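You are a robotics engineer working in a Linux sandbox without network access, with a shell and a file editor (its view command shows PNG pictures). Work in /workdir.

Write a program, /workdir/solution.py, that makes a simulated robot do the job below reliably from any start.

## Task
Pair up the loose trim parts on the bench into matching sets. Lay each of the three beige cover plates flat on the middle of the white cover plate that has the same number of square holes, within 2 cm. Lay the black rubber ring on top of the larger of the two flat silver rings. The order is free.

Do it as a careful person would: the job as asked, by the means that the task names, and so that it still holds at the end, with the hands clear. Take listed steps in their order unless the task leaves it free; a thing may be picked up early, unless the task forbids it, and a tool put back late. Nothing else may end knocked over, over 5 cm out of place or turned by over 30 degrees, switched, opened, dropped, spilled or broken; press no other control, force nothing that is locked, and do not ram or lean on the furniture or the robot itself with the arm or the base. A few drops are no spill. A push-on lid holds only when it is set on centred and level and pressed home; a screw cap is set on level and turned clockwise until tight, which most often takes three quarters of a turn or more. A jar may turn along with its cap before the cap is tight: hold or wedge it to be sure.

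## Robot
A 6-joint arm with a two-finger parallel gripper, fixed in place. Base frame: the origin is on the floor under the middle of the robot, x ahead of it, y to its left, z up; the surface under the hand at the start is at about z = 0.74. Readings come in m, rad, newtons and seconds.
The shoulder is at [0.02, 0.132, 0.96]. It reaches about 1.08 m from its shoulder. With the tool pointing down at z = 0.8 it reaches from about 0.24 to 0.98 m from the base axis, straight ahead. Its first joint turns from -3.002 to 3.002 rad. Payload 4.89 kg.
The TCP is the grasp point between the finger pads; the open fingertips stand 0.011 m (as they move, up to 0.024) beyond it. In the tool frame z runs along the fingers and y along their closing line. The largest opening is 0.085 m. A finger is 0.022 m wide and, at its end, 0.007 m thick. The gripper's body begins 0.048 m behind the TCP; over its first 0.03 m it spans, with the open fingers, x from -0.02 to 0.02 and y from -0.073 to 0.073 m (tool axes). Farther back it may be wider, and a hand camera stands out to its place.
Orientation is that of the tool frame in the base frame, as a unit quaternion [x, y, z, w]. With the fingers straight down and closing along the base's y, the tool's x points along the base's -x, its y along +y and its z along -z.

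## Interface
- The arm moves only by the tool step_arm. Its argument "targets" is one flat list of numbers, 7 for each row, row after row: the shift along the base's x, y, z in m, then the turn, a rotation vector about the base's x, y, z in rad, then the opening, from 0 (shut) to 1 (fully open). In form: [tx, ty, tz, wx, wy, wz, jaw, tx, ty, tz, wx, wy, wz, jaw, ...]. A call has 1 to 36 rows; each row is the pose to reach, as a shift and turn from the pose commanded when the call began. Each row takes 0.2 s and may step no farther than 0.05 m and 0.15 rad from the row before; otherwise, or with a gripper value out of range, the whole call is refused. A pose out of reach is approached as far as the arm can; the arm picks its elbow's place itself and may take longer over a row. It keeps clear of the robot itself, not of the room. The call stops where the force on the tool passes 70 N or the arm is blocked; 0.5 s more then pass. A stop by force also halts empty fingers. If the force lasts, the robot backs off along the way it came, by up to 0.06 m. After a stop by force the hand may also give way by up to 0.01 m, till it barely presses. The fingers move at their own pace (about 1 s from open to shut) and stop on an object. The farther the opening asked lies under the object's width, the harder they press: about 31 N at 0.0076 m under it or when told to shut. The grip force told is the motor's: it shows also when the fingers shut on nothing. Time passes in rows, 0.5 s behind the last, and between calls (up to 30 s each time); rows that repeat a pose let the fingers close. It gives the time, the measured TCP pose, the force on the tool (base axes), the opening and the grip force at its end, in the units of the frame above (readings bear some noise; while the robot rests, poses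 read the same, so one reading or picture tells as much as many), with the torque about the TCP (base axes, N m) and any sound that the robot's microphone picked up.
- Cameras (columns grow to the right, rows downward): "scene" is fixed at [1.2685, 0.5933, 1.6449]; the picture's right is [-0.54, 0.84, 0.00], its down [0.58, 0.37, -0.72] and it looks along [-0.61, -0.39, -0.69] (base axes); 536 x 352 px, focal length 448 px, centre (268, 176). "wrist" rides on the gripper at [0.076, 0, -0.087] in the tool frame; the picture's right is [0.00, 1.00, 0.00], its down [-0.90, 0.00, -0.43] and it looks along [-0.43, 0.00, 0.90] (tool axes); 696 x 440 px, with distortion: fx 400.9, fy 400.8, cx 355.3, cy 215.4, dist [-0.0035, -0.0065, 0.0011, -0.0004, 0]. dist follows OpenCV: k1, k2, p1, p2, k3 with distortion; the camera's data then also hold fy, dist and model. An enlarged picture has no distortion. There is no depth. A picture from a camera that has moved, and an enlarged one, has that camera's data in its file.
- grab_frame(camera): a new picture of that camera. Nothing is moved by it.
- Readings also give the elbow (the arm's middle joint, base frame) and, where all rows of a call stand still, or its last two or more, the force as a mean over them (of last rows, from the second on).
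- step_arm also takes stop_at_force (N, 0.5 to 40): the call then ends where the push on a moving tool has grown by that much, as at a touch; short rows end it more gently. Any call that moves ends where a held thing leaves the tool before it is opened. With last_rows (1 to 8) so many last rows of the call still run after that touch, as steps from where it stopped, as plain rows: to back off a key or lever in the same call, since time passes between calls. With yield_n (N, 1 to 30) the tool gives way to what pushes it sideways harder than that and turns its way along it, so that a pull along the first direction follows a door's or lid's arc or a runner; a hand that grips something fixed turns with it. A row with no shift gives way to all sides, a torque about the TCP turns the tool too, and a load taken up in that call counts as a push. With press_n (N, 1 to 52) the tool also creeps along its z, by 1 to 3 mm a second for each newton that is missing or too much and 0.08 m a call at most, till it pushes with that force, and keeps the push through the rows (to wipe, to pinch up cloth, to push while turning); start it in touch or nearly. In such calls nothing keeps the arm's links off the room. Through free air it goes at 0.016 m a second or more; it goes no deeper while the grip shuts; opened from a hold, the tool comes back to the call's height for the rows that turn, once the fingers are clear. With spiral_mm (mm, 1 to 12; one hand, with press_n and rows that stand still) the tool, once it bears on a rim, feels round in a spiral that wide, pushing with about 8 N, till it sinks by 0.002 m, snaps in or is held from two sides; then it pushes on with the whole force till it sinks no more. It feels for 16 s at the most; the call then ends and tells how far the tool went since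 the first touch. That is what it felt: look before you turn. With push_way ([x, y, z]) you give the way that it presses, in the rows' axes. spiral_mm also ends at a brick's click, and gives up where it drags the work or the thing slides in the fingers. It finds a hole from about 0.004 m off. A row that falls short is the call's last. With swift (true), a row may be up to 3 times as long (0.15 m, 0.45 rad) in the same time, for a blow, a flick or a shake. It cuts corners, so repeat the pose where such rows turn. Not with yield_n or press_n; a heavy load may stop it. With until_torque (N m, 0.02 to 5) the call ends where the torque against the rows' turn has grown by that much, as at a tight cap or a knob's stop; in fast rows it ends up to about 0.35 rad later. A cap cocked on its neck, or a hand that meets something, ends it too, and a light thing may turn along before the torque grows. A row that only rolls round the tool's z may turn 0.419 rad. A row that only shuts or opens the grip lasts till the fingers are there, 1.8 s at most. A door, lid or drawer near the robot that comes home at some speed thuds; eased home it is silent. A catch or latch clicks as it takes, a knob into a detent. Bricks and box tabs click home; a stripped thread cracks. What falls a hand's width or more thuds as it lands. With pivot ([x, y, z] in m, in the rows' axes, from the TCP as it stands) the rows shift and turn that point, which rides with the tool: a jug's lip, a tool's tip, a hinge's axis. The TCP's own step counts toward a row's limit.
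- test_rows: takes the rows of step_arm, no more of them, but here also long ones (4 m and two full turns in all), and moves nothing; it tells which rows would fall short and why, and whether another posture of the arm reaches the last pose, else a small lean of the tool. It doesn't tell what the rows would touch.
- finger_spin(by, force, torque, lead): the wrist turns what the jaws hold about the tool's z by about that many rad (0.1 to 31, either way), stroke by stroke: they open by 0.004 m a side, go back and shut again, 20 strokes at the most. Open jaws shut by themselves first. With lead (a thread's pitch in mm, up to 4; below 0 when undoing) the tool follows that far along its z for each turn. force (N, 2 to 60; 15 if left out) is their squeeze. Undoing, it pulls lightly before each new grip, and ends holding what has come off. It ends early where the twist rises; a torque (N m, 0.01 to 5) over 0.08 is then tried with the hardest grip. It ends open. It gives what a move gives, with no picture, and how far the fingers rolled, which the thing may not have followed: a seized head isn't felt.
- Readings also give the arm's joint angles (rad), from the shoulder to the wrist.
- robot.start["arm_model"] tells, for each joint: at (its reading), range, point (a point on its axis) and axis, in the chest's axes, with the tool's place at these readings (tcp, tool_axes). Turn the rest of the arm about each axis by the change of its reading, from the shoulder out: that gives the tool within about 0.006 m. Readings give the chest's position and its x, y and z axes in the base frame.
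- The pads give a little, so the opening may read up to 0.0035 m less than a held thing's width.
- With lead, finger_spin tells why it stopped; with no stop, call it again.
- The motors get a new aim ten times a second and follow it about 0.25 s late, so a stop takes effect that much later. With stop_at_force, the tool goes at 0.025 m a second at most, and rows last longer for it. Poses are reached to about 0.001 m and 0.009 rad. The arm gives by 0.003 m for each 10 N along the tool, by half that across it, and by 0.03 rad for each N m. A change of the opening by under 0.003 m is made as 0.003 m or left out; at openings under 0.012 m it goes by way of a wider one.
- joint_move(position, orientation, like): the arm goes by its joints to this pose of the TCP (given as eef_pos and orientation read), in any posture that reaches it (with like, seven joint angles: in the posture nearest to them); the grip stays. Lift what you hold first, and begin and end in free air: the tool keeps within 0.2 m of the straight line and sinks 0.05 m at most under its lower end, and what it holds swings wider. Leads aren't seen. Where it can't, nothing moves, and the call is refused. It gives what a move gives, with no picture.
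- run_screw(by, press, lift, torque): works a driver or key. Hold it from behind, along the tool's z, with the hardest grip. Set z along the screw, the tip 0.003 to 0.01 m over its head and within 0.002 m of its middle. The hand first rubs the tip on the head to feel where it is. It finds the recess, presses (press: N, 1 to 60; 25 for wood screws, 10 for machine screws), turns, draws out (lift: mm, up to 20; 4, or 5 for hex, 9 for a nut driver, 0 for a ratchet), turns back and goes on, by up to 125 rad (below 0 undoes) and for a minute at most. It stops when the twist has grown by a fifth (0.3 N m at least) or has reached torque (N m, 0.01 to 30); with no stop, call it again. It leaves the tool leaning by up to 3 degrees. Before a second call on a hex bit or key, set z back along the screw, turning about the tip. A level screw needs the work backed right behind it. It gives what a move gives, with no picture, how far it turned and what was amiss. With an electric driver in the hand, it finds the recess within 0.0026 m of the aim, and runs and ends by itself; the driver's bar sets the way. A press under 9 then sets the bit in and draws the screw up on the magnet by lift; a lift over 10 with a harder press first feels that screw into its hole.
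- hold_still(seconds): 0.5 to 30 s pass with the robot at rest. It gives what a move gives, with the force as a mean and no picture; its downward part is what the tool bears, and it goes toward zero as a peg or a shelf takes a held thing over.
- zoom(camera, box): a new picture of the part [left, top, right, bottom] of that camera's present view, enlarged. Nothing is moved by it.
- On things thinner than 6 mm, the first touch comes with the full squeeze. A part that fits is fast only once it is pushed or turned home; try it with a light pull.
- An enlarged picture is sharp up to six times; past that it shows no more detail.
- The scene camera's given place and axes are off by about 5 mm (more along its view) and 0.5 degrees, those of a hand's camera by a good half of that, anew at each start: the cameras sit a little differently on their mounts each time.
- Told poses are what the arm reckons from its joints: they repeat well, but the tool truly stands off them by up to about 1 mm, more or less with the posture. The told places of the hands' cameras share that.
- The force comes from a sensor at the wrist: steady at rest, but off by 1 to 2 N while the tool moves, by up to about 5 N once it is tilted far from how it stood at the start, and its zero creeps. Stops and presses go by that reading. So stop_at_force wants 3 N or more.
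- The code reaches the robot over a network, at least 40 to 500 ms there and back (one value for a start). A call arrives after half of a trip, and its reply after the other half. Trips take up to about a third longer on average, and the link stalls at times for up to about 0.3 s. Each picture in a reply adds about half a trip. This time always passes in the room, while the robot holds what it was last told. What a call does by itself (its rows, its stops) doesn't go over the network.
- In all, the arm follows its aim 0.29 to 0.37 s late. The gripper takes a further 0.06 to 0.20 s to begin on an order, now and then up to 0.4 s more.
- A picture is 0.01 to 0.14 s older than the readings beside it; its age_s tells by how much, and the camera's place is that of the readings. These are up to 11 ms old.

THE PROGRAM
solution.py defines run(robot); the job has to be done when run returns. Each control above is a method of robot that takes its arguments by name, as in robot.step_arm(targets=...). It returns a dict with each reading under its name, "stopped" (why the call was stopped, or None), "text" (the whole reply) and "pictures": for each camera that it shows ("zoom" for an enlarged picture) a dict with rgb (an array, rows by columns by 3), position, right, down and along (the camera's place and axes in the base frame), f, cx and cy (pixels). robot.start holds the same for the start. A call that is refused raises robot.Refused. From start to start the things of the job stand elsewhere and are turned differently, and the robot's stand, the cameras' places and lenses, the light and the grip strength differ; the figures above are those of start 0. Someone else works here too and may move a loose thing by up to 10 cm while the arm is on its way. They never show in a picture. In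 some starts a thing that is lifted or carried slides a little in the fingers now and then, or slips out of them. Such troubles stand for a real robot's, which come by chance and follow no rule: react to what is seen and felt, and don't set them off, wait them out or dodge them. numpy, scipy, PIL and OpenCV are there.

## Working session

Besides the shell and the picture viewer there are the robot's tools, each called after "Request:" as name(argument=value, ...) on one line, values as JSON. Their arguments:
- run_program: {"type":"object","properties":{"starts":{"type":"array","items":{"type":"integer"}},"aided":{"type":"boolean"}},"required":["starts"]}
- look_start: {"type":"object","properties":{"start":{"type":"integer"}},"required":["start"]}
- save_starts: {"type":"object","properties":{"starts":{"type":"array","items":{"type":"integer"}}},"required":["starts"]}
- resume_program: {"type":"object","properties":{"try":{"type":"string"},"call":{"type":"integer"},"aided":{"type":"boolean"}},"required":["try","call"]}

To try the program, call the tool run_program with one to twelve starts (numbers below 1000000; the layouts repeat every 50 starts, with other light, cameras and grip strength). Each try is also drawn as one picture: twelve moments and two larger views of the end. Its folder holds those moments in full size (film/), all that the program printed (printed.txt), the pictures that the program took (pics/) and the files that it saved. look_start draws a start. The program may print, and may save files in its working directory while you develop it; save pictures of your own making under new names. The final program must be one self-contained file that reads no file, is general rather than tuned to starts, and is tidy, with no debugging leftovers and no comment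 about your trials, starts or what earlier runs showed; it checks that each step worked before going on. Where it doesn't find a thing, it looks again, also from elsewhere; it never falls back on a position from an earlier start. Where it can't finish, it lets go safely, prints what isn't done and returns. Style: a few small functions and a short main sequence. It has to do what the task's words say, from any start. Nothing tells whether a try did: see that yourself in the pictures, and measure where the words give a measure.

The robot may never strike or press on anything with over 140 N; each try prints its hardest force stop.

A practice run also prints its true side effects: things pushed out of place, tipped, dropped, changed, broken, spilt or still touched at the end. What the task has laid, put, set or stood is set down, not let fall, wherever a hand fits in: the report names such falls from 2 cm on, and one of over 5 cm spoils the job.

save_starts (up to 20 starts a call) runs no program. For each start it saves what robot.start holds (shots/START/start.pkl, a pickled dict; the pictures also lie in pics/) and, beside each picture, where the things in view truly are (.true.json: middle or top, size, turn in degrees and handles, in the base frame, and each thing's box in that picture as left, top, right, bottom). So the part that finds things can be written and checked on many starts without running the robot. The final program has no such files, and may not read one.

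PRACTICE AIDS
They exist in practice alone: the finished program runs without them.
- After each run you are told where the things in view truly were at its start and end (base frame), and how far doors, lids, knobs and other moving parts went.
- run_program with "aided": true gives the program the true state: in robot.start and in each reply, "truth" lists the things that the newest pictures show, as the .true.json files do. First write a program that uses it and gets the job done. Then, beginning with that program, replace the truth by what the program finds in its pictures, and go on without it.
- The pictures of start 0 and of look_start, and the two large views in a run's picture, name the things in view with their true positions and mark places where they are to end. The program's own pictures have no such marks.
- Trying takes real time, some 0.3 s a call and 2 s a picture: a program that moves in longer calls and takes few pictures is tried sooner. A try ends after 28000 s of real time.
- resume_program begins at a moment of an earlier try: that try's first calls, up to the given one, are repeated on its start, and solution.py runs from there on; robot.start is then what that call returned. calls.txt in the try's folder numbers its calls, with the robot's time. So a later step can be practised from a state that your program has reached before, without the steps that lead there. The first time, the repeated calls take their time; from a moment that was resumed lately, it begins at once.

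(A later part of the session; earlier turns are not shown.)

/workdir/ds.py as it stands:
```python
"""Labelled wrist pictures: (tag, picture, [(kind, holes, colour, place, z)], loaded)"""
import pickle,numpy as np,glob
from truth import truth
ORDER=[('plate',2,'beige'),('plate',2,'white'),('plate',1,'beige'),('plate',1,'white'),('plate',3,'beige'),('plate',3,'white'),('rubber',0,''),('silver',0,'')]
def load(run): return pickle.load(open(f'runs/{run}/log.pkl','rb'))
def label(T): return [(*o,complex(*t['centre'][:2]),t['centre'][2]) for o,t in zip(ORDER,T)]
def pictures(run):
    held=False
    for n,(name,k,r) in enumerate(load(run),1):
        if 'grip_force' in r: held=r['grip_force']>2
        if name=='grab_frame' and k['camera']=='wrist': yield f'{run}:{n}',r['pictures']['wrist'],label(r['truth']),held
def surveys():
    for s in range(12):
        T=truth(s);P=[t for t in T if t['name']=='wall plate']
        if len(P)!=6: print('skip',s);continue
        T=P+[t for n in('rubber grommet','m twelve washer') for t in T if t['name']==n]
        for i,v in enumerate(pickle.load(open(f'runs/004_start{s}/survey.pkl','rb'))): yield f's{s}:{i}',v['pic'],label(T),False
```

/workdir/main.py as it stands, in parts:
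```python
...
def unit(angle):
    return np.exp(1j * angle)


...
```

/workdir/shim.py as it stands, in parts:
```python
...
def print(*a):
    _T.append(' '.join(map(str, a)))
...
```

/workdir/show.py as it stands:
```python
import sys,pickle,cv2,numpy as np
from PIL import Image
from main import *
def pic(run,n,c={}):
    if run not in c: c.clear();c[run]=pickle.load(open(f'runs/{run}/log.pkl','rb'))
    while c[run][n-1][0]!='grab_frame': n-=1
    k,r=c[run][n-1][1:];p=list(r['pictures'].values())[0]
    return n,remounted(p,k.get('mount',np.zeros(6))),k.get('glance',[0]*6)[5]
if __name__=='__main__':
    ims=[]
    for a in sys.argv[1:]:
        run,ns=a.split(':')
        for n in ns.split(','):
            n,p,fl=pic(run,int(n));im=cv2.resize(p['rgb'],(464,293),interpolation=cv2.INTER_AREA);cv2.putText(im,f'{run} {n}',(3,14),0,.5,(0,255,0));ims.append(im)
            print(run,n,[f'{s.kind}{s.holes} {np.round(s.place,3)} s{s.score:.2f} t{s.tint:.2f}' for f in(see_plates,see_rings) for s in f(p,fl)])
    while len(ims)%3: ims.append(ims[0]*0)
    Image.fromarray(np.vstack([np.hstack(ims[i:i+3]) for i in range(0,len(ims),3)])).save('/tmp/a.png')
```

Request:
run_program(starts=[102,103,104,107,109,111,113,114,115,121,122,123], aided=true)

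```text
start 102: the program ran to its end; ended at 282 s after 116 calls; force stops 0; side effects: none; picture: runs/012_start102/film.png
truly, at the start (base frame, m): wall plate middle [0.629, -0.484, 0.743], turned 0.0 degrees; wall plate middle [0.686, -0.005, 0.743], turned -98.0 degrees; wall plate middle [0.81, -0.145, 0.743], turned 10.0 degrees; wall plate middle [0.676, 0.527, 0.743], turned -118.0 degrees; wall plate middle [0.728, 0.306, 0.743], turned -10.0 degrees; wall plate middle [0.757, -0.287, 0.743], turned -73.0 degrees; rubber grommet middle [0.851, -0.377, 0.745], turned 72.0 degrees; m twelve washer middle [0.93, 0.107, 0.741], turned -33.0 degrees
truly, at the end (base frame, m): wall plate middle [0.687, -0.004, 0.75], turned 81.0 degrees; wall plate middle [0.686, -0.005, 0.743], turned -98.0 degrees; wall plate middle [0.676, 0.528, 0.75], turned 62.0 degrees; wall plate middle [0.676, 0.527, 0.743], turned -118.0 degrees; wall plate middle [0.757, -0.286, 0.75], turned -73.0 degrees; wall plate middle [0.757, -0.287, 0.743], turned -73.0 degrees; rubber grommet middle [0.929, 0.107, 0.748], turned 105.0 degrees; m twelve washer middle [0.93, 0.107, 0.741], turned -33.0 degrees
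truly, parts that move: insert press power switch turns from -24 (shut) to 24 (open) degrees: -24 at the start, -24 to -24 on the way, -24 at the end; cable tester test button slides from 0 (shut) to 3 (open) mm: -0 at the start, -0 to -0 on the way, -0 at the end; cable tester power switch turns from -24 (shut) to 24 (open) degrees: -24 at the start, -24 to -24 on the way, -24 at the end; insert press handle slides from 0 (shut) to 62 (open) mm: -0 at the start, -0 to -0 on the way, -0 at the end

start 103: the program ran to its end; ended at 230 s after 118 calls; force stops 0; side effects: none; picture: runs/012_start103/film.png
truly, at the start (base frame, m): wall plate middle [0.695, -0.532, 0.743], turned 0.0 degrees; wall plate middle [0.804, 0.158, 0.743], turned 34.0 degrees; wall plate middle [0.68, -0.147, 0.743], turned 10.0 degrees; wall plate middle [0.747, 0.393, 0.743], turned 107.0 degrees; wall plate middle [0.647, 0.239, 0.743], turned -10.0 degrees; wall plate middle [0.778, -0.351, 0.743], turned 165.0 degrees; rubber grommet middle [0.994, -0.129, 0.745], turned 137.0 degrees; m twelve washer middle [0.785, 0.044, 0.741], turned 58.0 degrees; m six washer middle [0.818, -0.02, 0.741], turned -90.0 degrees
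truly, at the end (base frame, m): wall plate middle [0.806, 0.158, 0.75], turned 34.0 degrees; wall plate middle [0.804, 0.158, 0.743], turned 34.0 degrees; wall plate middle [0.749, 0.394, 0.75], turned 106.0 degrees; wall plate middle [0.747, 0.393, 0.743], turned 107.0 degrees; wall plate middle [0.779, -0.349, 0.75], turned 165.0 degrees; wall plate middle [0.778, -0.351, 0.743], turned 165.0 degrees; rubber grommet middle [0.784, 0.044, 0.748], turned 149.0 degrees; m twelve washer middle [0.785, 0.044, 0.741], turned 58.0 degrees
truly, parts that move: insert press handle slides from 0 (shut) to 62 (open) mm: -0 at the start, -0 to -0 on the way, -0 at the end; insert press power switch turns from -24 (shut) to 24 (open) degrees: -24 at the start, -24 to -24 on the way, -24 at the end; cell tester test button slides from 0 (shut) to 3 (open) mm: -0 at the start, -0 to -0 on the way, -0 at the end

start 104: the program ran to its end; ended at 232 s after 116 calls; force stops 0; side effects: none; picture: runs/012_start104/film.png
truly, at the start (base frame, m): wall plate middle [0.668, -0.526, 0.743], turned 0.0 degrees; wall plate middle [0.646, 0.149, 0.743], turned -76.0 degrees; wall plate middle [0.636, -0.026, 0.743], turned 10.0 degrees; wall plate middle [0.69, 0.49, 0.743], turned -76.0 degrees; wall plate middle [0.775, 0.253, 0.743], turned -10.0 degrees; wall plate middle [0.824, -0.158, 0.743], turned 27.0 degrees; rubber grommet middle [0.884, -0.024, 0.745], turned 57.0 degrees; m twelve washer middle [0.801, 0.032, 0.741], turned 18.0 degrees
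truly, at the end (base frame, m): wall plate middle [0.646, 0.149, 0.75], turned 104.0 degrees; wall plate middle [0.646, 0.149, 0.743], turned -76.0 degrees; wall plate middle [0.69, 0.49, 0.75], turned 105.0 degrees; wall plate middle [0.69, 0.49, 0.743], turned -76.0 degrees; wall plate middle [0.824, -0.156, 0.75], turned -154.0 degrees; wall plate middle [0.824, -0.158, 0.743], turned 27.0 degrees; rubber grommet middle [0.8, 0.033, 0.748], turned 62.0 degrees; m twelve washer middle [0.801, 0.032, 0.741], turned 18.0 degrees
truly, parts that move: cable tester test button slides from 0 (shut) to 3 (open) mm: -0 at the start, -0 to -0 on the way, -0 at the end; insert press power switch turns from -24 (shut) to 24 (open) degrees: -24 at the start, -24 to -24 on the way, -24 at the end; insert press handle slides from 0 (shut) to 62 (open) mm: -0 at the start, -0 to -0 on the way, -0 at the end

start 107: the program ran to its end; ended at 234 s after 121 calls; force stops 0; side effects: none; picture: runs/012_start107/film.png
truly, at the start (base frame, m): wall plate middle [0.654, -0.403, 0.743], turned 0.0 degrees; wall plate middle [0.635, 0.074, 0.743], turned -10.0 degrees; wall plate middle [0.792, 0.029, 0.743], turned 10.0 degrees; wall plate middle [0.738, 0.563, 0.743], turned -106.0 degrees; wall plate middle [0.634, 0.421, 0.743], turned -10.0 degrees; wall plate middle [0.84, -0.241, 0.743], turned -4.0 degrees; rubber grommet middle [0.63, -0.167, 0.744], turned 21.0 degrees; m twelve washer middle [0.915, 0.224, 0.741], turned 101.0 degrees
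truly, at the end (base frame, m): wall plate middle [0.633, 0.071, 0.75], turned 170.0 degrees; wall plate middle [0.635, 0.074, 0.743], turned -10.0 degrees; wall plate middle [0.736, 0.564, 0.75], turned 74.0 degrees; wall plate middle [0.738, 0.563, 0.743], turned -106.0 degrees; wall plate middle [0.84, -0.241, 0.75], turned 177.0 degrees; wall plate middle [0.84, -0.241, 0.743], turned -3.0 degrees; rubber grommet middle [0.914, 0.223, 0.748], turned 52.0 degrees; m twelve washer middle [0.915, 0.224, 0.741], turned 101.0 degrees
truly, parts that move: insert press power switch turns from -24 (shut) to 24 (open) degrees: -24 at the start, -24 to -24 on the way, -24 at the end; insert press handle slides from 0 (shut) to 62 (open) mm: -0 at the start, -0 to -0 on the way, -0 at the end; cable tester test button slides from 0 (shut) to 3 (open) mm: -0 at the start, -0 to -0 on the way, -0 at the end

start 109: the program ran to its end; ended at 284 s after 140 calls; force stops 0; side effects: none; picture: runs/012_start109/film.png
truly, at the start (base frame, m): wall plate middle [0.816, -0.166, 0.743], turned 0.0 degrees; wall plate middle [0.639, 0.136, 0.743], turned -179.0 degrees; wall plate middle [0.764, -0.001, 0.743], turned 10.0 degrees; wall plate middle [0.774, 0.481, 0.743], turned -95.0 degrees; wall plate middle [0.76, 0.299, 0.743], turned -10.0 degrees; wall plate middle [0.697, -0.137, 0.743], turned 3.0 degrees; rubber grommet middle [0.745, 0.149, 0.745], turned -168.0 degrees; m twelve washer middle [0.917, 0.204, 0.741], turned -65.0 degrees; lithium cell middle [0.918, -0.22, 0.749], turned -83.0 degrees; keystone jack middle [0.916, -0.32, 0.755], turned -98.0 degrees; lithium cell middle [0.962, -0.22, 0.749], turned -88.0 degrees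; keystone jack middle [0.917, -0.351, 0.755], turned -107.0 degrees
truly, at the end (base frame, m): wall plate middle [0.639, 0.138, 0.75], turned -179.0 degrees; wall plate middle [0.639, 0.136, 0.743], turned -179.0 degrees; wall plate middle [0.775, 0.482, 0.75], turned 85.0 degrees; wall plate middle [0.774, 0.481, 0.743], turned -95.0 degrees; wall plate middle [0.697, -0.137, 0.75], turned -176.0 degrees; wall plate middle [0.697, -0.137, 0.743], turned 3.0 degrees; rubber grommet middle [0.916, 0.204, 0.748], turned -166.0 degrees; m twelve washer middle [0.917, 0.204, 0.741], turned -65.0 degrees
truly, parts that move: insert press power switch turns from -24 (shut) to 24 (open) degrees: -24 at the start, -24 to -24 on the way, -24 at the end; cable tester test button slides from 0 (shut) to 3 (open) mm: -0 at the start, -0 to -0 on the way, -0 at the end; insert press handle slides from 0 (shut) to 62 (open) mm: -0 at the start, -0 to -0 on the way, -0 at the end

start 111: the program ran to its end; ended at 256 s after 132 calls; force stops 0; side effects: none; picture: runs/012_start111/film.png
truly, at the start (base frame, m): wall plate middle [0.775, -0.206, 0.743], turned 0.0 degrees; wall plate middle [0.638, 0.17, 0.743], turned -162.0 degrees; wall plate middle [0.753, 0.107, 0.743], turned 10.0 degrees; wall plate middle [0.677, 0.522, 0.743], turned -88.0 degrees; wall plate middle [0.811, 0.392, 0.743], turned -10.0 degrees; wall plate middle [0.663, -0.183, 0.743], turned -108.0 degrees; rubber grommet middle [0.862, -0.156, 0.745], turned 112.0 degrees; m twelve washer middle [0.956, -0.039, 0.741], turned -23.0 degrees
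truly, at the end (base frame, m): wall plate middle [0.638, 0.169, 0.75], turned 18.0 degrees; wall plate middle [0.638, 0.17, 0.743], turned -162.0 degrees; wall plate middle [0.679, 0.522, 0.75], turned 92.0 degrees; wall plate middle [0.677, 0.522, 0.743], turned -88.0 degrees; wall plate middle [0.663, -0.184, 0.75], turned -107.0 degrees; wall plate middle [0.663, -0.183, 0.743], turned -108.0 degrees; rubber grommet middle [0.955, -0.04, 0.748], turned 120.0 degrees; m twelve washer middle [0.956, -0.039, 0.741], turned -23.0 degrees
truly, parts that move: insert press power switch turns from -24 (shut) to 24 (open) degrees: -24 at the start, -24 to -24 on the way, -24 at the end; insert press handle slides from 0 (shut) to 62 (open) mm: -0 at the start, -0 to -0 on the way, -0 at the end; cable tester test button slides from 0 (shut) to 3 (open) mm: -0 at the start, -0 to -0 on the way, -0 at the end; cable tester power switch turns from -24 (shut) to 24 (open) degrees: -24 at the start, -24 to -24 on the way, -24 at the end; cell tester test button slides from 0 (shut) to 3 (open) mm: -0 at the start, -0 to -0 on the way, -0 at the end

start 113: the program ran to its end; ended at 227 s after 118 calls; force stops 0; side effects: none; picture: runs/012_start113/film.png
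truly, at the start (base frame, m): wall plate middle [0.67, -0.575, 0.743], turned 0.0 degrees; wall plate middle [0.731, 0.026, 0.743], turned -92.0 degrees; wall plate middle [0.674, -0.086, 0.743], turned 10.0 degrees; wall plate middle [0.803, 0.415, 0.743], turned -90.0 degrees; wall plate middle [0.755, 0.192, 0.743], turned -10.0 degrees; wall plate middle [0.808, -0.408, 0.743], turned -115.0 degrees; rubber grommet middle [0.91, -0.055, 0.745], turned -15.0 degrees; m twelve washer middle [0.924, 0.159, 0.741], turned 9.0 degrees; m six washer middle [0.848, -0.02, 0.741], turned -90.0 degrees
truly, at the end (base frame, m): wall plate middle [0.731, 0.025, 0.75], turned 88.0 degrees; wall plate middle [0.731, 0.026, 0.743], turned -92.0 degrees; wall plate middle [0.802, 0.415, 0.75], turned 90.0 degrees; wall plate middle [0.803, 0.415, 0.743], turned -90.0 degrees; wall plate middle [0.809, -0.408, 0.75], turned -115.0 degrees; wall plate middle [0.808, -0.408, 0.743], turned -115.0 degrees; rubber grommet middle [0.922, 0.159, 0.748], turned -1.0 degrees; m twelve washer middle [0.924, 0.159, 0.741], turned 9.0 degrees
truly, parts that move: white lead second plug latch tab turns from 0 (shut) to 7 (open) degrees: -0 at the start, -0 to -0 on the way, -0 at the end; cable tester test button slides from 0 (shut) to 3 (open) mm: -0 at the start, -0 to -0 on the way, -0 at the end; insert press handle slides from 0 (shut) to 62 (open) mm: -0 at the start, -0 to -0 on the way, -0 at the end; insert press power switch turns from -24 (shut) to 24 (open) degrees: -24 at the start, -24 to -24 on the way, -24 at the end

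start 114: the program ran to its end; ended at 306 s after 135 calls; force stops 0; side effects: none; picture: runs/012_start114/film.png
truly, at the start (base frame, m): wall plate middle [0.892, -0.163, 0.743], turned 0.0 degrees; wall plate middle [0.788, 0.064, 0.743], turned 22.0 degrees; wall plate middle [0.664, 0.037, 0.743], turned 10.0 degrees; wall plate middle [0.796, 0.518, 0.743], turned 33.0 degrees; wall plate middle [0.677, 0.351, 0.743], turned -10.0 degrees; wall plate middle [0.684, -0.117, 0.743], turned 24.0 degrees; rubber grommet middle [0.824, -0.222, 0.745], turned 121.0 degrees; m twelve washer middle [0.772, 0.407, 0.741], turned 20.0 degrees; m six washer middle [0.89, 0.107, 0.741], turned -90.0 degrees
truly, at the end (base frame, m): wall plate middle [0.791, 0.063, 0.75], turned 22.0 degrees; wall plate middle [0.788, 0.064, 0.743], turned 22.0 degrees; wall plate middle [0.798, 0.518, 0.75], turned 33.0 degrees; wall plate middle [0.796, 0.518, 0.743], turned 33.0 degrees; wall plate middle [0.684, -0.116, 0.75], turned -156.0 degrees; wall plate middle [0.684, -0.117, 0.743], turned 24.0 degrees; rubber grommet middle [0.772, 0.407, 0.748], turned 167.0 degrees; m twelve washer middle [0.772, 0.407, 0.741], turned 20.0 degrees
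truly, parts that move: white lead second plug latch tab turns from 0 (shut) to 7 (open) degrees: -0 at the start, -0 to -0 on the way, -0 at the end; white lead first plug latch tab turns from 0 (shut) to 7 (open) degrees: -0 at the start, -0 to -0 on the way, -0 at the end; insert press handle slides from 0 (shut) to 62 (open) mm: -0 at the start, -0 to -0 on the way, -0 at the end; insert press power switch turns from -24 (shut) to 24 (open) degrees: -24 at the start, -24 to -24 on the way, -24 at the end; cell tester test button slides from 0 (shut) to 3 (open) mm: -0 at the start, -0 to -0 on the way, -0 at the end; cable tester test button slides from 0 (shut) to 3 (open) mm: -0 at the start, -0 to -0 on the way, -0 at the end; cable tester power switch turns from -24 (shut) to 24 (open) degrees: -24 at the start, -24 to -24 on the way, -24 at the end

start 115: the program ran to its end; ended at 262 s after 120 calls; force stops 0; side effects: none; picture: runs/012_start115/film.png
truly, at the start (base frame, m): wall plate middle [0.677, -0.493, 0.743], turned 0.0 degrees; wall plate middle [0.676, -0.023, 0.743], turned 179.0 degrees; wall plate middle [0.786, -0.059, 0.743], turned 10.0 degrees; wall plate middle [0.69, 0.501, 0.743], turned 23.0 degrees; wall plate middle [0.775, 0.347, 0.743], turned -10.0 degrees; wall plate middle [0.76, -0.203, 0.743], turned 0.0 degrees; rubber grommet middle [0.87, -0.24, 0.745], turned -44.0 degrees; m twelve washer middle [0.928, 0.203, 0.741], turned -143.0 degrees
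truly, at the end (base frame, m): wall plate middle [0.675, -0.021, 0.75], turned 0.0 degrees; wall plate middle [0.676, -0.023, 0.743], turned 179.0 degrees; wall plate middle [0.688, 0.505, 0.75], turned -156.0 degrees; wall plate middle [0.69, 0.501, 0.743], turned 24.0 degrees; wall plate middle [0.759, -0.199, 0.75], turned 180.0 degrees; wall plate middle [0.76, -0.203, 0.743], turned 0.0 degrees; rubber grommet middle [0.927, 0.204, 0.748], turned -15.0 degrees; m twelve washer middle [0.928, 0.203, 0.741], turned -143.0 degrees
truly, parts that move: insert press handle slides from 0 (shut) to 62 (open) mm: -0 at the start, -0 to -0 on the way, -0 at the end

start 121: the program ran to its end; ended at 361 s after 159 calls; force stops 0; side effects: none; picture: runs/012_start121/film.png
truly, at the start (base frame, m): wall plate middle [0.72, -0.344, 0.743], turned 0.0 degrees; wall plate middle [0.763, 0.156, 0.743], turned -115.0 degrees; wall plate middle [0.693, 0.003, 0.743], turned 10.0 degrees; wall plate middle [0.703, 0.579, 0.743], turned 3.0 degrees; wall plate middle [0.803, 0.314, 0.743], turned -10.0 degrees; wall plate middle [0.78, -0.171, 0.743], turned -179.0 degrees; rubber grommet middle [0.973, -0.004, 0.744], turned -176.0 degrees; m twelve washer middle [0.914, 0.023, 0.741], turned 85.0 degrees; m six washer middle [0.896, 0.08, 0.741], turned -90.0 degrees
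truly, at the end (base frame, m): wall plate middle [0.763, 0.154, 0.75], turned 65.0 degrees; wall plate middle [0.763, 0.156, 0.743], turned -115.0 degrees; wall plate middle [0.703, 0.58, 0.75], turned -177.0 degrees; wall plate middle [0.703, 0.579, 0.743], turned 3.0 degrees; wall plate middle [0.781, -0.169, 0.75], turned -179.0 degrees; wall plate middle [0.78, -0.17, 0.743], turned -179.0 degrees; rubber grommet middle [0.911, 0.024, 0.748], turned -176.0 degrees; m twelve washer middle [0.914, 0.023, 0.741], turned 85.0 degrees
truly, parts that move: insert press power switch turns from -24 (shut) to 24 (open) degrees: -24 at the start, -24 to -24 on the way, -24 at the end; insert press handle slides from 0 (shut) to 62 (open) mm: -0 at the start, -0 to -0 on the way, -0 at the end

start 122: the program ran to its end; ended at 402 s after 197 calls; force stops 0; side effects: none; picture: runs/012_start122/film.png
truly, at the start (base frame, m): wall plate middle [0.593, -0.447, 0.743], turned 0.0 degrees; wall plate middle [0.622, 0.301, 0.743], turned -64.0 degrees; wall plate middle [0.597, -0.069, 0.743], turned 10.0 degrees; wall plate middle [0.689, 0.462, 0.743], turned 66.0 degrees; wall plate middle [0.758, 0.331, 0.743], turned -10.0 degrees; wall plate middle [0.71, -0.286, 0.743], turned 12.0 degrees; rubber grommet middle [0.897, -0.035, 0.745], turned 50.0 degrees; m twelve washer middle [0.607, 0.196, 0.741], turned -23.0 degrees
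truly, at the end (base frame, m): wall plate middle [0.621, 0.301, 0.75], turned 116.0 degrees; wall plate middle [0.622, 0.301, 0.743], turned -64.0 degrees; wall plate middle [0.689, 0.463, 0.75], turned 67.0 degrees; wall plate middle [0.689, 0.462, 0.743], turned 66.0 degrees; wall plate middle [0.71, -0.286, 0.75], turned -168.0 degrees; wall plate middle [0.71, -0.286, 0.743], turned 12.0 degrees; rubber grommet middle [0.606, 0.195, 0.748], turned 76.0 degrees; m twelve washer middle [0.607, 0.197, 0.741], turned -23.0 degrees
truly, parts that move: insert press power switch turns from -24 (shut) to 24 (open) degrees: -24 at the start, -24 to -24 on the way, -24 at the end; cable tester test button slides from 0 (shut) to 3 (open) mm: -0 at the start, -0 to -0 on the way, -0 at the end; cable tester power switch turns from -24 (shut) to 24 (open) degrees: -24 at the start, -24 to -24 on the way, -24 at the end; white lead second plug latch tab turns from 0 (shut) to 7 (open) degrees: -0 at the start, -0 to -0 on the way, -0 at the end; insert press handle slides from 0 (shut) to 62 (open) mm: -0 at the start, -0 to -0 on the way, -0 at the end; white lead first plug latch tab turns from 0 (shut) to 7 (open) degrees: -0 at the start, -0 to -0 on the way, -0 at the end

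start 123: the program ran to its end; ended at 252 s after 117 calls; force stops 0; side effects: none; picture: runs/012_start123/film.png
truly, at the start (base frame, m): wall plate middle [0.75, -0.355, 0.743], turned 0.0 degrees; wall plate middle [0.707, 0.184, 0.743], turned 43.0 degrees; wall plate middle [0.834, 0.01, 0.743], turned 10.0 degrees; wall plate middle [0.627, 0.701, 0.743], turned 119.0 degrees; wall plate middle [0.735, 0.427, 0.743], turned -10.0 degrees; wall plate middle [0.658, -0.136, 0.743], turned 175.0 degrees; rubber grommet middle [0.796, -0.23, 0.745], turned 135.0 degrees; m twelve washer middle [0.798, 0.114, 0.741], turned -97.0 degrees; m six washer middle [0.84, 0.124, 0.741], turned -90.0 degrees
truly, at the end (base frame, m): wall plate middle [0.706, 0.184, 0.75], turned 43.0 degrees; wall plate middle [0.707, 0.184, 0.743], turned 43.0 degrees; wall plate middle [0.627, 0.701, 0.75], turned 119.0 degrees; wall plate middle [0.627, 0.701, 0.743], turned 119.0 degrees; wall plate middle [0.657, -0.137, 0.75], turned 175.0 degrees; wall plate middle [0.658, -0.136, 0.743], turned 175.0 degrees; rubber grommet middle [0.795, 0.113, 0.748], turned 162.0 degrees; m twelve washer middle [0.798, 0.114, 0.741], turned -97.0 degrees
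truly, parts that move: insert press handle slides from 0 (shut) to 62 (open) mm: -0 at the start, -0 to -0 on the way, -0 at the end; insert press power switch turns from -24 (shut) to 24 (open) degrees: -24 at the start, -24 to -24 on the way, -24 at the end; cable tester test button slides from 0 (shut) to 3 (open) mm: -0 at the start, -0 to -0 on the way, -0 at the end
```

```bash
cd /workdir; python rep.py 012 | cut -c1-230 | sed 's/np.float64//g' | grep -v 'moved 3[45]'
```

```text
== 012_start102 calls 116 t=282 ['6 [ 0.1  1.5 -6.1] [-0.05  0.06 -0.04] 0.16'] parts 8
     end mm [1.0, 1.4, 1.0, 1.0] z [0.75, 0.75, 0.75, 0.748] tilt [0, 0, 0, 0] glance err med 1.7 worst [(3.4, 107), (4.1, 89)] missed []
== 012_start103 calls 118 t=230 ['6 [-1.   0.8 -4.3] [-0.12  0.17 -0.19] 0.36'] parts 8
     end mm [2.2, 2.0, 2.2, 1.0] z [0.75, 0.75, 0.75, 0.748] tilt [0, 0, 0, 0] glance err med 1.65 worst [(3.1, 107), (3.8, 115)] missed []
== 012_start104 calls 116 t=232 ['6 [-1.4  3.5 -6.4] [0.22 0.03 0.17] 0.26'] parts 8
     end mm [0.0, 0.0, 2.0, 1.4] z [0.75, 0.75, 0.75, 0.748] tilt [0, 0, 0, 0] glance err med 0.8 worst [(2.3, 92), (3.9, 107)] missed []
== 012_start107 calls 121 t=234 ['6 [ 1.1  1.4 -1.1] [0.22 0.04 0.23] 0.18'] parts 8
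     end mm [2.2, 3.6, 0.0, 1.4] z [0.75, 0.75, 0.75, 0.748] tilt [0, 0, 0, 0] glance err med 1.1 worst [(5.3, 120), (31.8, 73)] missed []
     moved 72 step_arm ('plate', 3, 'beige') (0.634+0.421j) (0.651+0.395j) hand [0.52 0.34 1.13] [0.63 0.42 0.81]
     moved 73 grab_frame ('plate', 3, 'beige') (0.651+0.395j) (0.659+0.382j) hand [0.63 0.42 0.81] [0.63 0.42 0.81]
     moved 74 step_arm ('plate', 3, 'beige') (0.659+0.382j) (0.677+0.354j) hand [0.63 0.42 0.81] [0.64 0.41 0.81]
== 012_start109 calls 140 t=284 ['6 [ 1.2  0.6 -5.2] [-0.13  0.02  0.05] 0.32'] parts 8
     1 x The beige 3-hole plate: it slipped out of the fingers.
     end mm [1.4, 2.0, 0.0, 1.0] z [0.75, 0.75, 0.75, 0.748] tilt [0, 0, 0, 0] glance err med 1.7 worst [(3.0, 93), (3.0, 135)] missed [85, 87, 89, 91]
== 012_start111 calls 132 t=256 ['6 [-0.8 -1.5 -6.1] [-0.1  -0.09  0.27] 0.21'] parts 8
     1 x The beige 1-hole plate: the fingers did not get round it.
     end mm [2.0, 1.0, 1.0, 1.4] z [0.75, 0.75, 0.75, 0.748] tilt [0, 0, 0, 0] glance err med 1.2 worst [(3.8, 60), (5.5, 120)] missed []
     moved 38 step_arm ('plate', 1, 'beige') (0.753+0.107j) (0.825+0.158j) hand [0.75 0.11 0.81] [0.75 0.11 0.76]
== 012_start113 calls 118 t=227 ['6 [-1.4  0.3  4. ] [-0.1  0.1  0.3] 0.31'] parts 8
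     end mm [1.0, 1.0, 1.0, 2.0] z [0.75, 0.75, 0.75, 0.748] tilt [0, 0, 0, 0] glance err med 0.9 worst [(2.6, 117), (4.2, 109)] missed []
== 012_start114 calls 135 t=306 ['6 [0.8 0.3 0.7] [-0.04  0.09  0.13] 0.16'] parts 8
     1 x The beige 3-hole plate: it slipped out of the fingers.
     end mm [2.0, 3.2, 1.0, 0.0] z [0.75, 0.75, 0.75, 0.748] tilt [0, 0, 0, 0] glance err med 1.05 worst [(2.3, 134), (2.4, 112)] missed [88, 91]
== 012_start115 calls 120 t=262 ['6 [-1.4 -0.2 -0.1] [-0.03  0.23  0.19] 0.86'] parts 8
     end mm [4.5, 2.2, 4.1, 1.4] z [0.75, 0.75, 0.75, 0.748] tilt [0, 0, 0, 0] glance err med 2.6 worst [(3.6, 111), (4.9, 93)] missed []
== 012_start121 calls 159 t=361 ['6 [-1.7  0.   0.6] [-0.32 -0.13  0.08] 0.21'] parts 8
     1 x The beige 2-hole plate: it slipped out of the fingers.
     1 x The beige 2-hole plate: the fingers did not get round it.
     1 x slide 2 105
     end mm [1.0, 2.0, 1.4, 3.2] z [0.75, 0.75, 0.75, 0.748] tilt [0, 0, 0, 0] glance err med 0.9 worst [(3.2, 156), (3.4, 144)] missed [152, 154]
== 012_start122 calls 197 t=401 ['6 [ 0.3 -1.5  5.1] [-0.06 -0.06  0.14] 0.32'] parts 8
     2 x The beige 1-hole plate: it slipped out of the fingers.
     1 x The beige 3-hole plate: it slipped out of the fingers.
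     2 x The rubber ring: it slipped out of the fingers.
     end mm [1.0, 1.0, 0.0, 2.2] z [0.75, 0.75, 0.75, 0.748] tilt [0, 0, 0, 0] glance err med 1.0 worst [(2.9, 141), (2.9, 157)] missed [119, 168]
     moved 33 step_arm ('plate', 1, 'beige') (0.597-0.069j) (0.597-0.112j) hand [ 0.48 -0.05  1.13] [ 0.6  -0.07  0.81]
== 012_start123 calls 117 t=252 ['6 [-1.3 -0.8  3.9] [ 0.01 -0.01  0.1 ] 0.33'] parts 8
     end mm [0.0, 1.0, 1.4, 3.2] z [0.75, 0.75, 0.75, 0.748] tilt [0, 0, 0, 0] glance err med 1.1 worst [(2.5, 49), (2.7, 110)] missed []
```

```bash
cd /workdir; cat > shim2.py <<'E'

# ---- practice: pretend that the target has been moved
_lay2 = lay
def lay(hand, p, grip, goal, parts):
    seen = hand.__dict__.setdefault('fooled', set())
    if goal is p.partner and id(p) not in seen:
        seen.add(id(p))
        k = int(abs(goal.home.place) * 1000) % 3
        off = [[0.03, 0.045j, -0.07 - 0.05j, 0.03], [-0.022j, -0.06, 0.09j, -0.08j], [0.02 + 0.02j, 0.1, -0.065j, 0.012]][k][(p.holes - 1) % 4]
        goal.place += off * unit(goal.turn); print('fool', p.kind, p.holes, off)
    _lay2(hand, p, grip, goal, parts)
E
cat main.py shim.py shim2.py > solution.py
```

```text
(no output)
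```

Request:
run_program(starts=[103,104,113,123], aided=true)

```text
start 103: the program ran to its end; ended at 833 s after 445 calls; force stops 0; side effects: plate was pushed out of place; picture: runs/013_start103/film.png
truly, at the start (base frame, m): wall plate middle [0.695, -0.532, 0.743], turned 0.0 degrees; wall plate middle [0.804, 0.158, 0.743], turned 34.0 degrees; wall plate middle [0.68, -0.147, 0.743], turned 10.0 degrees; wall plate middle [0.747, 0.393, 0.743], turned 107.0 degrees; wall plate middle [0.647, 0.239, 0.743], turned -10.0 degrees; wall plate middle [0.778, -0.351, 0.743], turned 165.0 degrees; rubber grommet middle [0.994, -0.129, 0.745], turned 137.0 degrees; m twelve washer middle [0.785, 0.044, 0.741], turned 58.0 degrees; m six washer middle [0.818, -0.02, 0.741], turned -90.0 degrees
truly, at the end (base frame, m): wall plate middle [0.803, 0.158, 0.75], turned 34.0 degrees; wall plate middle [0.804, 0.158, 0.743], turned 34.0 degrees; wall plate middle [0.748, 0.394, 0.75], turned 106.0 degrees; wall plate middle [0.747, 0.393, 0.743], turned 106.0 degrees; wall plate middle [0.694, -0.271, 0.75], turned 166.0 degrees; wall plate middle [0.693, -0.272, 0.743], turned 166.0 degrees; rubber grommet middle [0.783, 0.045, 0.748], turned 149.0 degrees; m twelve washer middle [0.785, 0.044, 0.741], turned 58.0 degrees
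truly, parts that move: cable tester test button slides from 0 (shut) to 3 (open) mm: -0 at the start, -0 to -0 on the way, -0 at the end; insert press handle slides from 0 (shut) to 62 (open) mm: -0 at the start, -0 to -0 on the way, -0 at the end; insert press power switch turns from -24 (shut) to 24 (open) degrees: -24 at the start, -24 to -24 on the way, -24 at the end; cell tester test button slides from 0 (shut) to 3 (open) mm: -0 at the start, -0 to -0 on the way, -0 at the end

start 104: the program ran to its end; ended at 1749 s after 1173 calls; force stops 0; side effects: plate on the floor; plate was dropped, not set down; picture: runs/013_start104/film.png
truly, at the start (base frame, m): wall plate middle [0.668, -0.526, 0.743], turned 0.0 degrees; wall plate middle [0.646, 0.149, 0.743], turned -76.0 degrees; wall plate middle [0.636, -0.026, 0.743], turned 10.0 degrees; wall plate middle [0.69, 0.49, 0.743], turned -76.0 degrees; wall plate middle [0.775, 0.253, 0.743], turned -10.0 degrees; wall plate middle [0.824, -0.158, 0.743], turned 27.0 degrees; rubber grommet middle [0.884, -0.024, 0.745], turned 57.0 degrees; m twelve washer middle [0.801, 0.032, 0.741], turned 18.0 degrees
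truly, at the end (base frame, m): wall plate middle [0.515, 0.115, 0.003], turned 103.0 degrees; wall plate middle [0.646, 0.149, 0.743], turned -76.0 degrees; wall plate middle [0.692, 0.491, 0.75], turned 104.0 degrees; wall plate middle [0.69, 0.49, 0.743], turned -76.0 degrees; wall plate middle [0.824, -0.158, 0.75], turned -153.0 degrees; wall plate middle [0.824, -0.158, 0.743], turned 27.0 degrees; rubber grommet middle [0.8, 0.032, 0.748], turned 62.0 degrees; m twelve washer middle [0.801, 0.032, 0.741], turned 18.0 degrees
truly, parts that move: cable tester test button slides from 0 (shut) to 3 (open) mm: -0 at the start, -0 to -0 on the way, -0 at the end; insert press power switch turns from -24 (shut) to 24 (open) degrees: -24 at the start, -24 to -24 on the way, -24 at the end; insert press handle slides from 0 (shut) to 62 (open) mm: -0 at the start, -0 to -0 on the way, -0 at the end

start 113: the program ran to its end; ended at 366 s after 201 calls; force stops 0; side effects: none; picture: runs/013_start113/film.png
truly, at the start (base frame, m): wall plate middle [0.67, -0.575, 0.743], turned 0.0 degrees; wall plate middle [0.731, 0.026, 0.743], turned -92.0 degrees; wall plate middle [0.674, -0.086, 0.743], turned 10.0 degrees; wall plate middle [0.803, 0.415, 0.743], turned -90.0 degrees; wall plate middle [0.755, 0.192, 0.743], turned -10.0 degrees; wall plate middle [0.808, -0.408, 0.743], turned -115.0 degrees; rubber grommet middle [0.91, -0.055, 0.745], turned -15.0 degrees; m twelve washer middle [0.924, 0.159, 0.741], turned 9.0 degrees; m six washer middle [0.848, -0.02, 0.741], turned -90.0 degrees
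truly, at the end (base frame, m): wall plate middle [0.731, 0.075, 0.748], turned 89.0 degrees; wall plate middle [0.731, 0.027, 0.743], turned -91.0 degrees; wall plate middle [0.802, 0.413, 0.75], turned 89.0 degrees; wall plate middle [0.803, 0.415, 0.743], turned -90.0 degrees; wall plate middle [0.808, -0.408, 0.75], turned -115.0 degrees; wall plate middle [0.808, -0.408, 0.743], turned -115.0 degrees; rubber grommet middle [0.923, 0.16, 0.748], turned -1.0 degrees; m twelve washer middle [0.924, 0.159, 0.741], turned 9.0 degrees; m six washer middle [0.848, -0.02, 0.741], turned -90.0 degrees
truly, parts that move: insert press power switch turns from -24 (shut) to 24 (open) degrees: -24 at the start, -24 to -24 on the way, -24 at the end; white lead second plug latch tab turns from 0 (shut) to 7 (open) degrees: -0 at the start, -0 to -0 on the way, -0 at the end; insert press handle slides from 0 (shut) to 62 (open) mm: -0 at the start, -0 to -0 on the way, -0 at the end; cable tester test button slides from 0 (shut) to 3 (open) mm: -0 at the start, -0 to -0 on the way, -0 at the end; cable tester power switch turns from -24 (shut) to 24 (open) degrees: -24 at the start, -24 to -24 on the way, -24 at the end

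start 123: the program crashed; ended at 91 s after 41 calls; force stops 0; side effects: plate is still touched; picture: runs/013_start123/film.png
truly, at the start (base frame, m): wall plate middle [0.75, -0.355, 0.743], turned 0.0 degrees; wall plate middle [0.707, 0.184, 0.743], turned 43.0 degrees; wall plate middle [0.834, 0.01, 0.743], turned 10.0 degrees; wall plate middle [0.627, 0.701, 0.743], turned 119.0 degrees; wall plate middle [0.735, 0.427, 0.743], turned -10.0 degrees; wall plate middle [0.658, -0.136, 0.743], turned 175.0 degrees; rubber grommet middle [0.796, -0.23, 0.745], turned 135.0 degrees; m twelve washer middle [0.798, 0.114, 0.741], turned -97.0 degrees; m six washer middle [0.84, 0.124, 0.741], turned -90.0 degrees
truly, at the end (base frame, m): wall plate middle [0.75, -0.355, 0.743], turned 0.0 degrees; wall plate middle [0.707, 0.184, 0.743], turned 43.0 degrees; wall plate middle [0.833, 0.01, 0.79], turned 10.0 degrees; wall plate middle [0.627, 0.701, 0.743], turned 119.0 degrees; wall plate middle [0.735, 0.427, 0.743], turned -10.0 degrees; wall plate middle [0.658, -0.136, 0.743], turned 175.0 degrees; rubber grommet middle [0.796, -0.23, 0.745], turned 135.0 degrees; insert press power switch middle [1.034, 0.122, 0.795], turned to -24.0 degrees (shut -24.0, open 24.0); lithium cell middle [0.868, -0.22, 0.749], turned -83.0 degrees; lithium cell middle [0.912, -0.22, 0.749], turned -88.0 degrees; lithium cell middle [0.956, -0.22, 0.749], turned -93.0 degrees; lithium cell middle [1.0, -0.22, 0.749], turned -98.0 degrees; pack charger middle [1.13, -0.04, 0.77], turned -90.0 degrees; keystone jack middle [0.866, -0.32, 0.755], turned -98.0 degrees; insert press middle [1.11, 0.19, 0.885], turned -90.0 degrees; keystone jack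 middle [0.918, -0.322, 0.755], turned -108.0 degrees
truly, parts that move: insert press handle slides from 0 (shut) to 62 (open) mm: -0 at the start, -0 to -0 on the way, -0 at the end; insert press power switch turns from -24 (shut) to 24 (open) degrees: -24 at the start, -24 to -24 on the way, -24 at the end
Traceback (most recent call last):
  File "solution.py", line 719, in run
    try: _run(spy)
         ~~~~^^^^^
  File "solution.py", line 655, in run
    done = [name for name in names if pair_up(hand, name, parts)]
                                      ~~~~~~~^^^^^^^^^^^^^^^^^^^
  File "solution.py", line 641, in pair_up
    transfer(hand, parts[name], parts.values())
    ~~~~~~~~^^^^^^^^^^^^^^^^^^^^^^^^^^^^^^^^^^^
  File "solution.py", line 607, in transfer
    lay(hand, part, grip, goal, parts)
    ~~~^^^^^^^^^^^^^^^^^^^^^^^^^^^^^^^
  File "solution.py", line 732, in lay
    _lay2(hand, p, grip, goal, parts)
    ~~~~~^^^^^^^^^^^^^^^^^^^^^^^^^^^^
  File "solution.py", line 705, in lay
    _lay(hand, p, grip, goal, parts)
    ~~~~^^^^^^^^^^^^^^^^^^^^^^^^^^^^
  File "solution.py", line 584, in lay
    carry(hand, approach(goal, grip, True)[1], parts)
    ~~~~~^^^^^^^^^^^^^^^^^^^^^^^^^^^^^^^^^^^^^^^^^^^^
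  File "solution.py", line 575, in carry
    too_deep = ((pose.place - homes.mean()) / inward).real - 0.1
                 ^^^^^^^^^^
AttributeError: 'NoneType' object has no attribute 'place'
```

```bash
cd /workdir; python rep.py 013 | cut -c1-230 | sed 's/np.float64//g' | grep -v 'moved 3[45]'
```

```text
== 013_start103 calls 445 t=833 ['6 [-0.9  0.9 -4.3] [-0.14  0.19 -0.18] 0.33'] parts 8
     1 x fool plate 1 0.03
     4 x sticks out 1
     1 x not paired plate 1
     1 x put aside plate 1
     1 x fool plate 2 0.1
     1 x not paired plate 2
     1 x fool plate 3 (-0-0.065j)
     17 x not paired plate 3
     8 x The beige 3-hole plate: the fingers did not get round it.
     2 x slide 3 -135
     4 x slide 3 105
     1 x fool rubber 0 0.012
     1 x slide 3 45
     1 x slide 3 0
     end mm [1.4, 1.0, 1.4, 2.2] z [0.75, 0.75, 0.75, 0.748] tilt [0, 0, 0, 0] glance err med 1.1 worst [(3.3, 61), (3.4, 49)] missed [51, 53, 55, 57, 217, 233, 247, 263, 277, 293, 307, 348, 362, 378]
     moved 181 step_arm ('plate', 3, 'white') (0.778-0.351j) (0.754-0.377j) hand [ 0.83 -0.38  0.78] [ 0.8  -0.41  0.78]
     moved 211 step_arm ('plate', 3, 'white') (0.753-0.377j) (0.745-0.343j) hand [ 0.81 -0.37  0.78] [ 0.8  -0.34  0.78]
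     moved 241 step_arm ('plate', 3, 'white') (0.744-0.343j) (0.72-0.369j) hand [ 0.79 -0.37  0.78] [ 0.77 -0.4   0.78]
     moved 271 step_arm ('plate', 3, 'white') (0.719-0.369j) (0.71-0.336j) hand [ 0.78 -0.37  0.78] [ 0.77 -0.33  0.78]
     moved 301 step_arm ('plate', 3, 'white') (0.71-0.336j) (0.702-0.306j) hand [ 0.77 -0.33  0.78] [ 0.76 -0.29  0.78]
== 013_start104 calls 1173 t=1749 ['6 [-1.4  3.5 -6.4] [0.22 0.03 0.13] 0.28'] parts 8
     1 x fool plate 1 (0.02+0.02j)
     4 x sticks out 1
     1 x not paired plate 1
     1 x put aside plate 1
     1 x fool plate 2 -0.06
     47 x not paired plate 2
     47 x The beige 2-hole plate: not to be seen.
     1 x fool plate 3 (-0.07-0.05j)
     3 x not paired plate 3
     1 x The beige 3-hole plate: the fingers did not get round it.
     1 x slide 3 30
     1 x fool rubber 0 0.012
     1 x Not done: the beige 2-hole plate on the white 2-hole plate.
     end mm [2.2, 135.3, 0.0, 1.0] z [0.75, 0.003, 0.75, 0.748] tilt [0, 180, 0, 0] glance err med 0.4 worst [(3.5, 436), (17.4, 67)] missed [51, 53, 55, 57, 61, 69, 122, 124, 126, 128, 132, 134, 136, 138]
     moved 118 step_arm ('plate', 2, 'beige') (0.589+0.135j) (0.515+0.115j) hand [0.59 0.13 0.76] [0.59 0.13 0.76]
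== 013_start113 calls 201 t=366 ['6 [-1.5  0.5  3.9] [-0.14  0.06  0.2 ] 0.26'] parts 8
     1 x fool plate 1 0.03
     4 x sticks out 1
     1 x not paired plate 1
     1 x put aside plate 1
     1 x fool plate 2 0.045j
     6 x sticks out 2
     1 x not paired plate 2
     1 x The beige 2-hole plate: the fingers did not get round it.
     1 x fool plate 3 0.09j
     1 x fool rubber 0 0.012
     end mm [2.2, 48.0, 0.0, 1.4] z [0.75, 0.748, 0.75, 0.748] tilt [0, 8, 0, 0] glance err med 1.0 worst [(2.7, 135), (5.5, 198)] missed [55, 57, 59, 61, 121, 123, 125, 127]
     moved 36 grab_frame ('plate', 1, 'beige') (0.664-0.141j) (0.664-0.145j) hand [ 0.67 -0.09  0.8 ] [ 0.67 -0.09  0.8 ]
     moved 37 step_arm ('plate', 1, 'beige') (0.664-0.145j) (0.662-0.157j) hand [ 0.67 -0.09  0.8 ] [ 0.66 -0.14  0.81]
== 013_start123 calls 41 t=91 ['6 [-1.3 -0.9  3.7] [ 0.01 -0.    0.08] 0.28'] parts 8
     1 x fool plate 1 (0.02+0.02j)
     end mm [721.1, 540.7, 568.2, 344.0] z [0.79, 0.743, 0.743, 0.745] tilt [0, 0, 0, 0] glance err med 0.8 worst [(0.8, 36), (1.1, 32)] missed []
```

```bash
cd /workdir; grep -v 'w=0.08[45]' runs/013_start103/trace.txt | cut -c1-120 | sed 's/np.float64//g' | awk '/fool plate 3/{f=1} f' | head -48; python show.py 013_start103:157,163,165,178,189,208 013_start113:117,131,133,141,143,198 >/dev/null
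```

```text
fool plate 3 (-0-0.065j)
  [147] t=284.8 [ 0.813  -0.2821  0.805 ] w=0.07 g=29.5 F=[-0.1, -0.4, -0.2] 
  [148] t=286.4 [ 0.8415 -0.3686  0.8052] w=0.07 g=29.9 F=[-0.2, 0.1, 0.7] 
  [149] glance plate3 False (0.8414-0.3687j) 75.1 partner (0.8415-0.3686j)
  [150] t=290.0 [ 0.8417 -0.3686  0.7641] w=0.07 g=29.8 F=[0.1, -0.1, 1.2] stopped in row 14: the force on the tool chan
  [151] t=291.4 [ 0.8415 -0.3685  0.7641] w=0.0788 g=0.0 F=[0.1, 0.1, 0.6] 
  [152] t=292.7 [ 0.842  -0.3685  0.8053] w=0.0788 g=0.1 F=[-0.1, 0.1, 0.5] 
  [155] glance plate3b True (0.8388-0.3663j) 75.7 partner (0.7772-0.3506j)
  [157] glance plate3b True (0.84-0.366j) 76.2 partner (0.7772-0.3506j)
not paired plate 3
  [160] glance plate3 True (0.779-0.3516j) 75.1 partner (0.8415-0.3676j)
  [162] glance plate3b True (0.8385-0.3662j) 75.5 partner (0.777-0.3505j)
  [163] t=313.0 [ 0.8387 -0.366   0.805 ] w=0.078 g=0.0 F=[-0.1, 0.3, 0.2] 
  [164] glance plate3b True (0.8404-0.3685j) 75.9 partner (0.7775-0.3509j)
  [165] t=314.4 [ 0.84   -0.3684  0.805 ] w=0.078 g=0.1 F=[-0.5, 0.1, 0.4] 
  grip lean 0 ahead 0.000 floor 0.0
  [166] t=317.6 [ 0.8403 -0.3682  0.7604] w=0.078 g=0.3 F=[-0.5, 0.1, 1.2] stopped in row 13: the force on the tool chan
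The beige 3-hole plate: the fingers did not get round it.
  [167] t=318.9 [ 0.8403 -0.3682  0.7605] w=0.078 g=0.3 F=[-0.3, -0.3, 0.6] 
  [168] t=320.1 [ 0.8403 -0.3689  0.8051] w=0.078 g=0.1 F=[-0.1, 0.4, 0.2] 
  [171] glance plate3b True (0.8417-0.3676j) 75.8 partner (0.779-0.3517j)
  [173] glance plate3b True (0.8403-0.3685j) 75.7 partner (0.7772-0.3511j)
not paired plate 3
  [176] glance plate3 True (0.7793-0.3515j) 75.0 partner (0.8419-0.3676j)
  [178] glance plate3b True (0.8414-0.3674j) 75.8 partner (0.7787-0.3515j)
slide 3 -135
  [179] t=339.9 [ 0.8282 -0.3825  0.8105] w=0.0 g=30.2 F=[-0.4, -0.6, 0.7] 
  [180] t=342.7 [ 0.8282 -0.3821  0.7763] w=0.0 g=29.5 F=[0.0, -0.2, 2.0] stopped in row 11: the force on the tool chang
  [181] t=345.7 [ 0.8002 -0.4102  0.7766] w=0.0 g=29.7 F=[0.4, 1.7, 5.0] 
  [182] t=346.8 [ 0.7997 -0.4104  0.8075] w=0.0 g=29.7 F=[0.0, -0.2, 0.3] 
  [185] glance plate3b True (0.8158-0.394j) 75.1 partner (0.754-0.3768j)
  [187] glance plate3b True (0.8151-0.3947j) 75.7 partner (0.754-0.3768j)
not paired plate 3
  [190] glance plate3 True (0.7546-0.3768j) 74.9 partner (0.8163-0.3937j)
  [192] glance plate3b True (0.8157-0.3937j) 75.1 partner (0.7541-0.3768j)
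  [193] t=367.6 [ 0.8155 -0.3938  0.8054] w=0.0784 g=0.0 F=[0.1, 0.3, 0.3] 
  [194] glance plate3b True (0.8151-0.395j) 75.6 partner (0.7528-0.3766j)
  [195] t=369.0 [ 0.8155 -0.3949  0.805 ] w=0.0784 g=0.1 F=[-0.3, -0.3, -0.2] 
  grip lean 0 ahead 0.000 floor 0.0
  [196] t=372.2 [ 0.8161 -0.3949  0.7602] w=0.0784 g=0.0 F=[-0.8, -0.2, 1.3] stopped in row 13: the force on the tool ch
The beige 3-hole plate: the fingers did not get round it.
  [197] t=373.5 [ 0.8159 -0.3949  0.7606] w=0.0784 g=0.4 F=[0.0, -0.3, 1.1] 
  [198] t=374.7 [ 0.8157 -0.395   0.8054] w=0.0784 g=0.1 F=[-0.5, -0.1, -0.3] 
  [201] glance plate3b True (0.8161-0.3938j) 75.0 partner (0.7542-0.3769j)
  [203] glance plate3b True (0.815-0.395j) 75.5 partner (0.7542-0.3769j)
not paired plate 3
  [206] glance plate3 True (0.7546-0.3772j) 74.8 partner (0.8163-0.3941j)
  [208] glance plate3b True (0.8159-0.3936j) 75.1 partner (0.7542-0.3768j)
```

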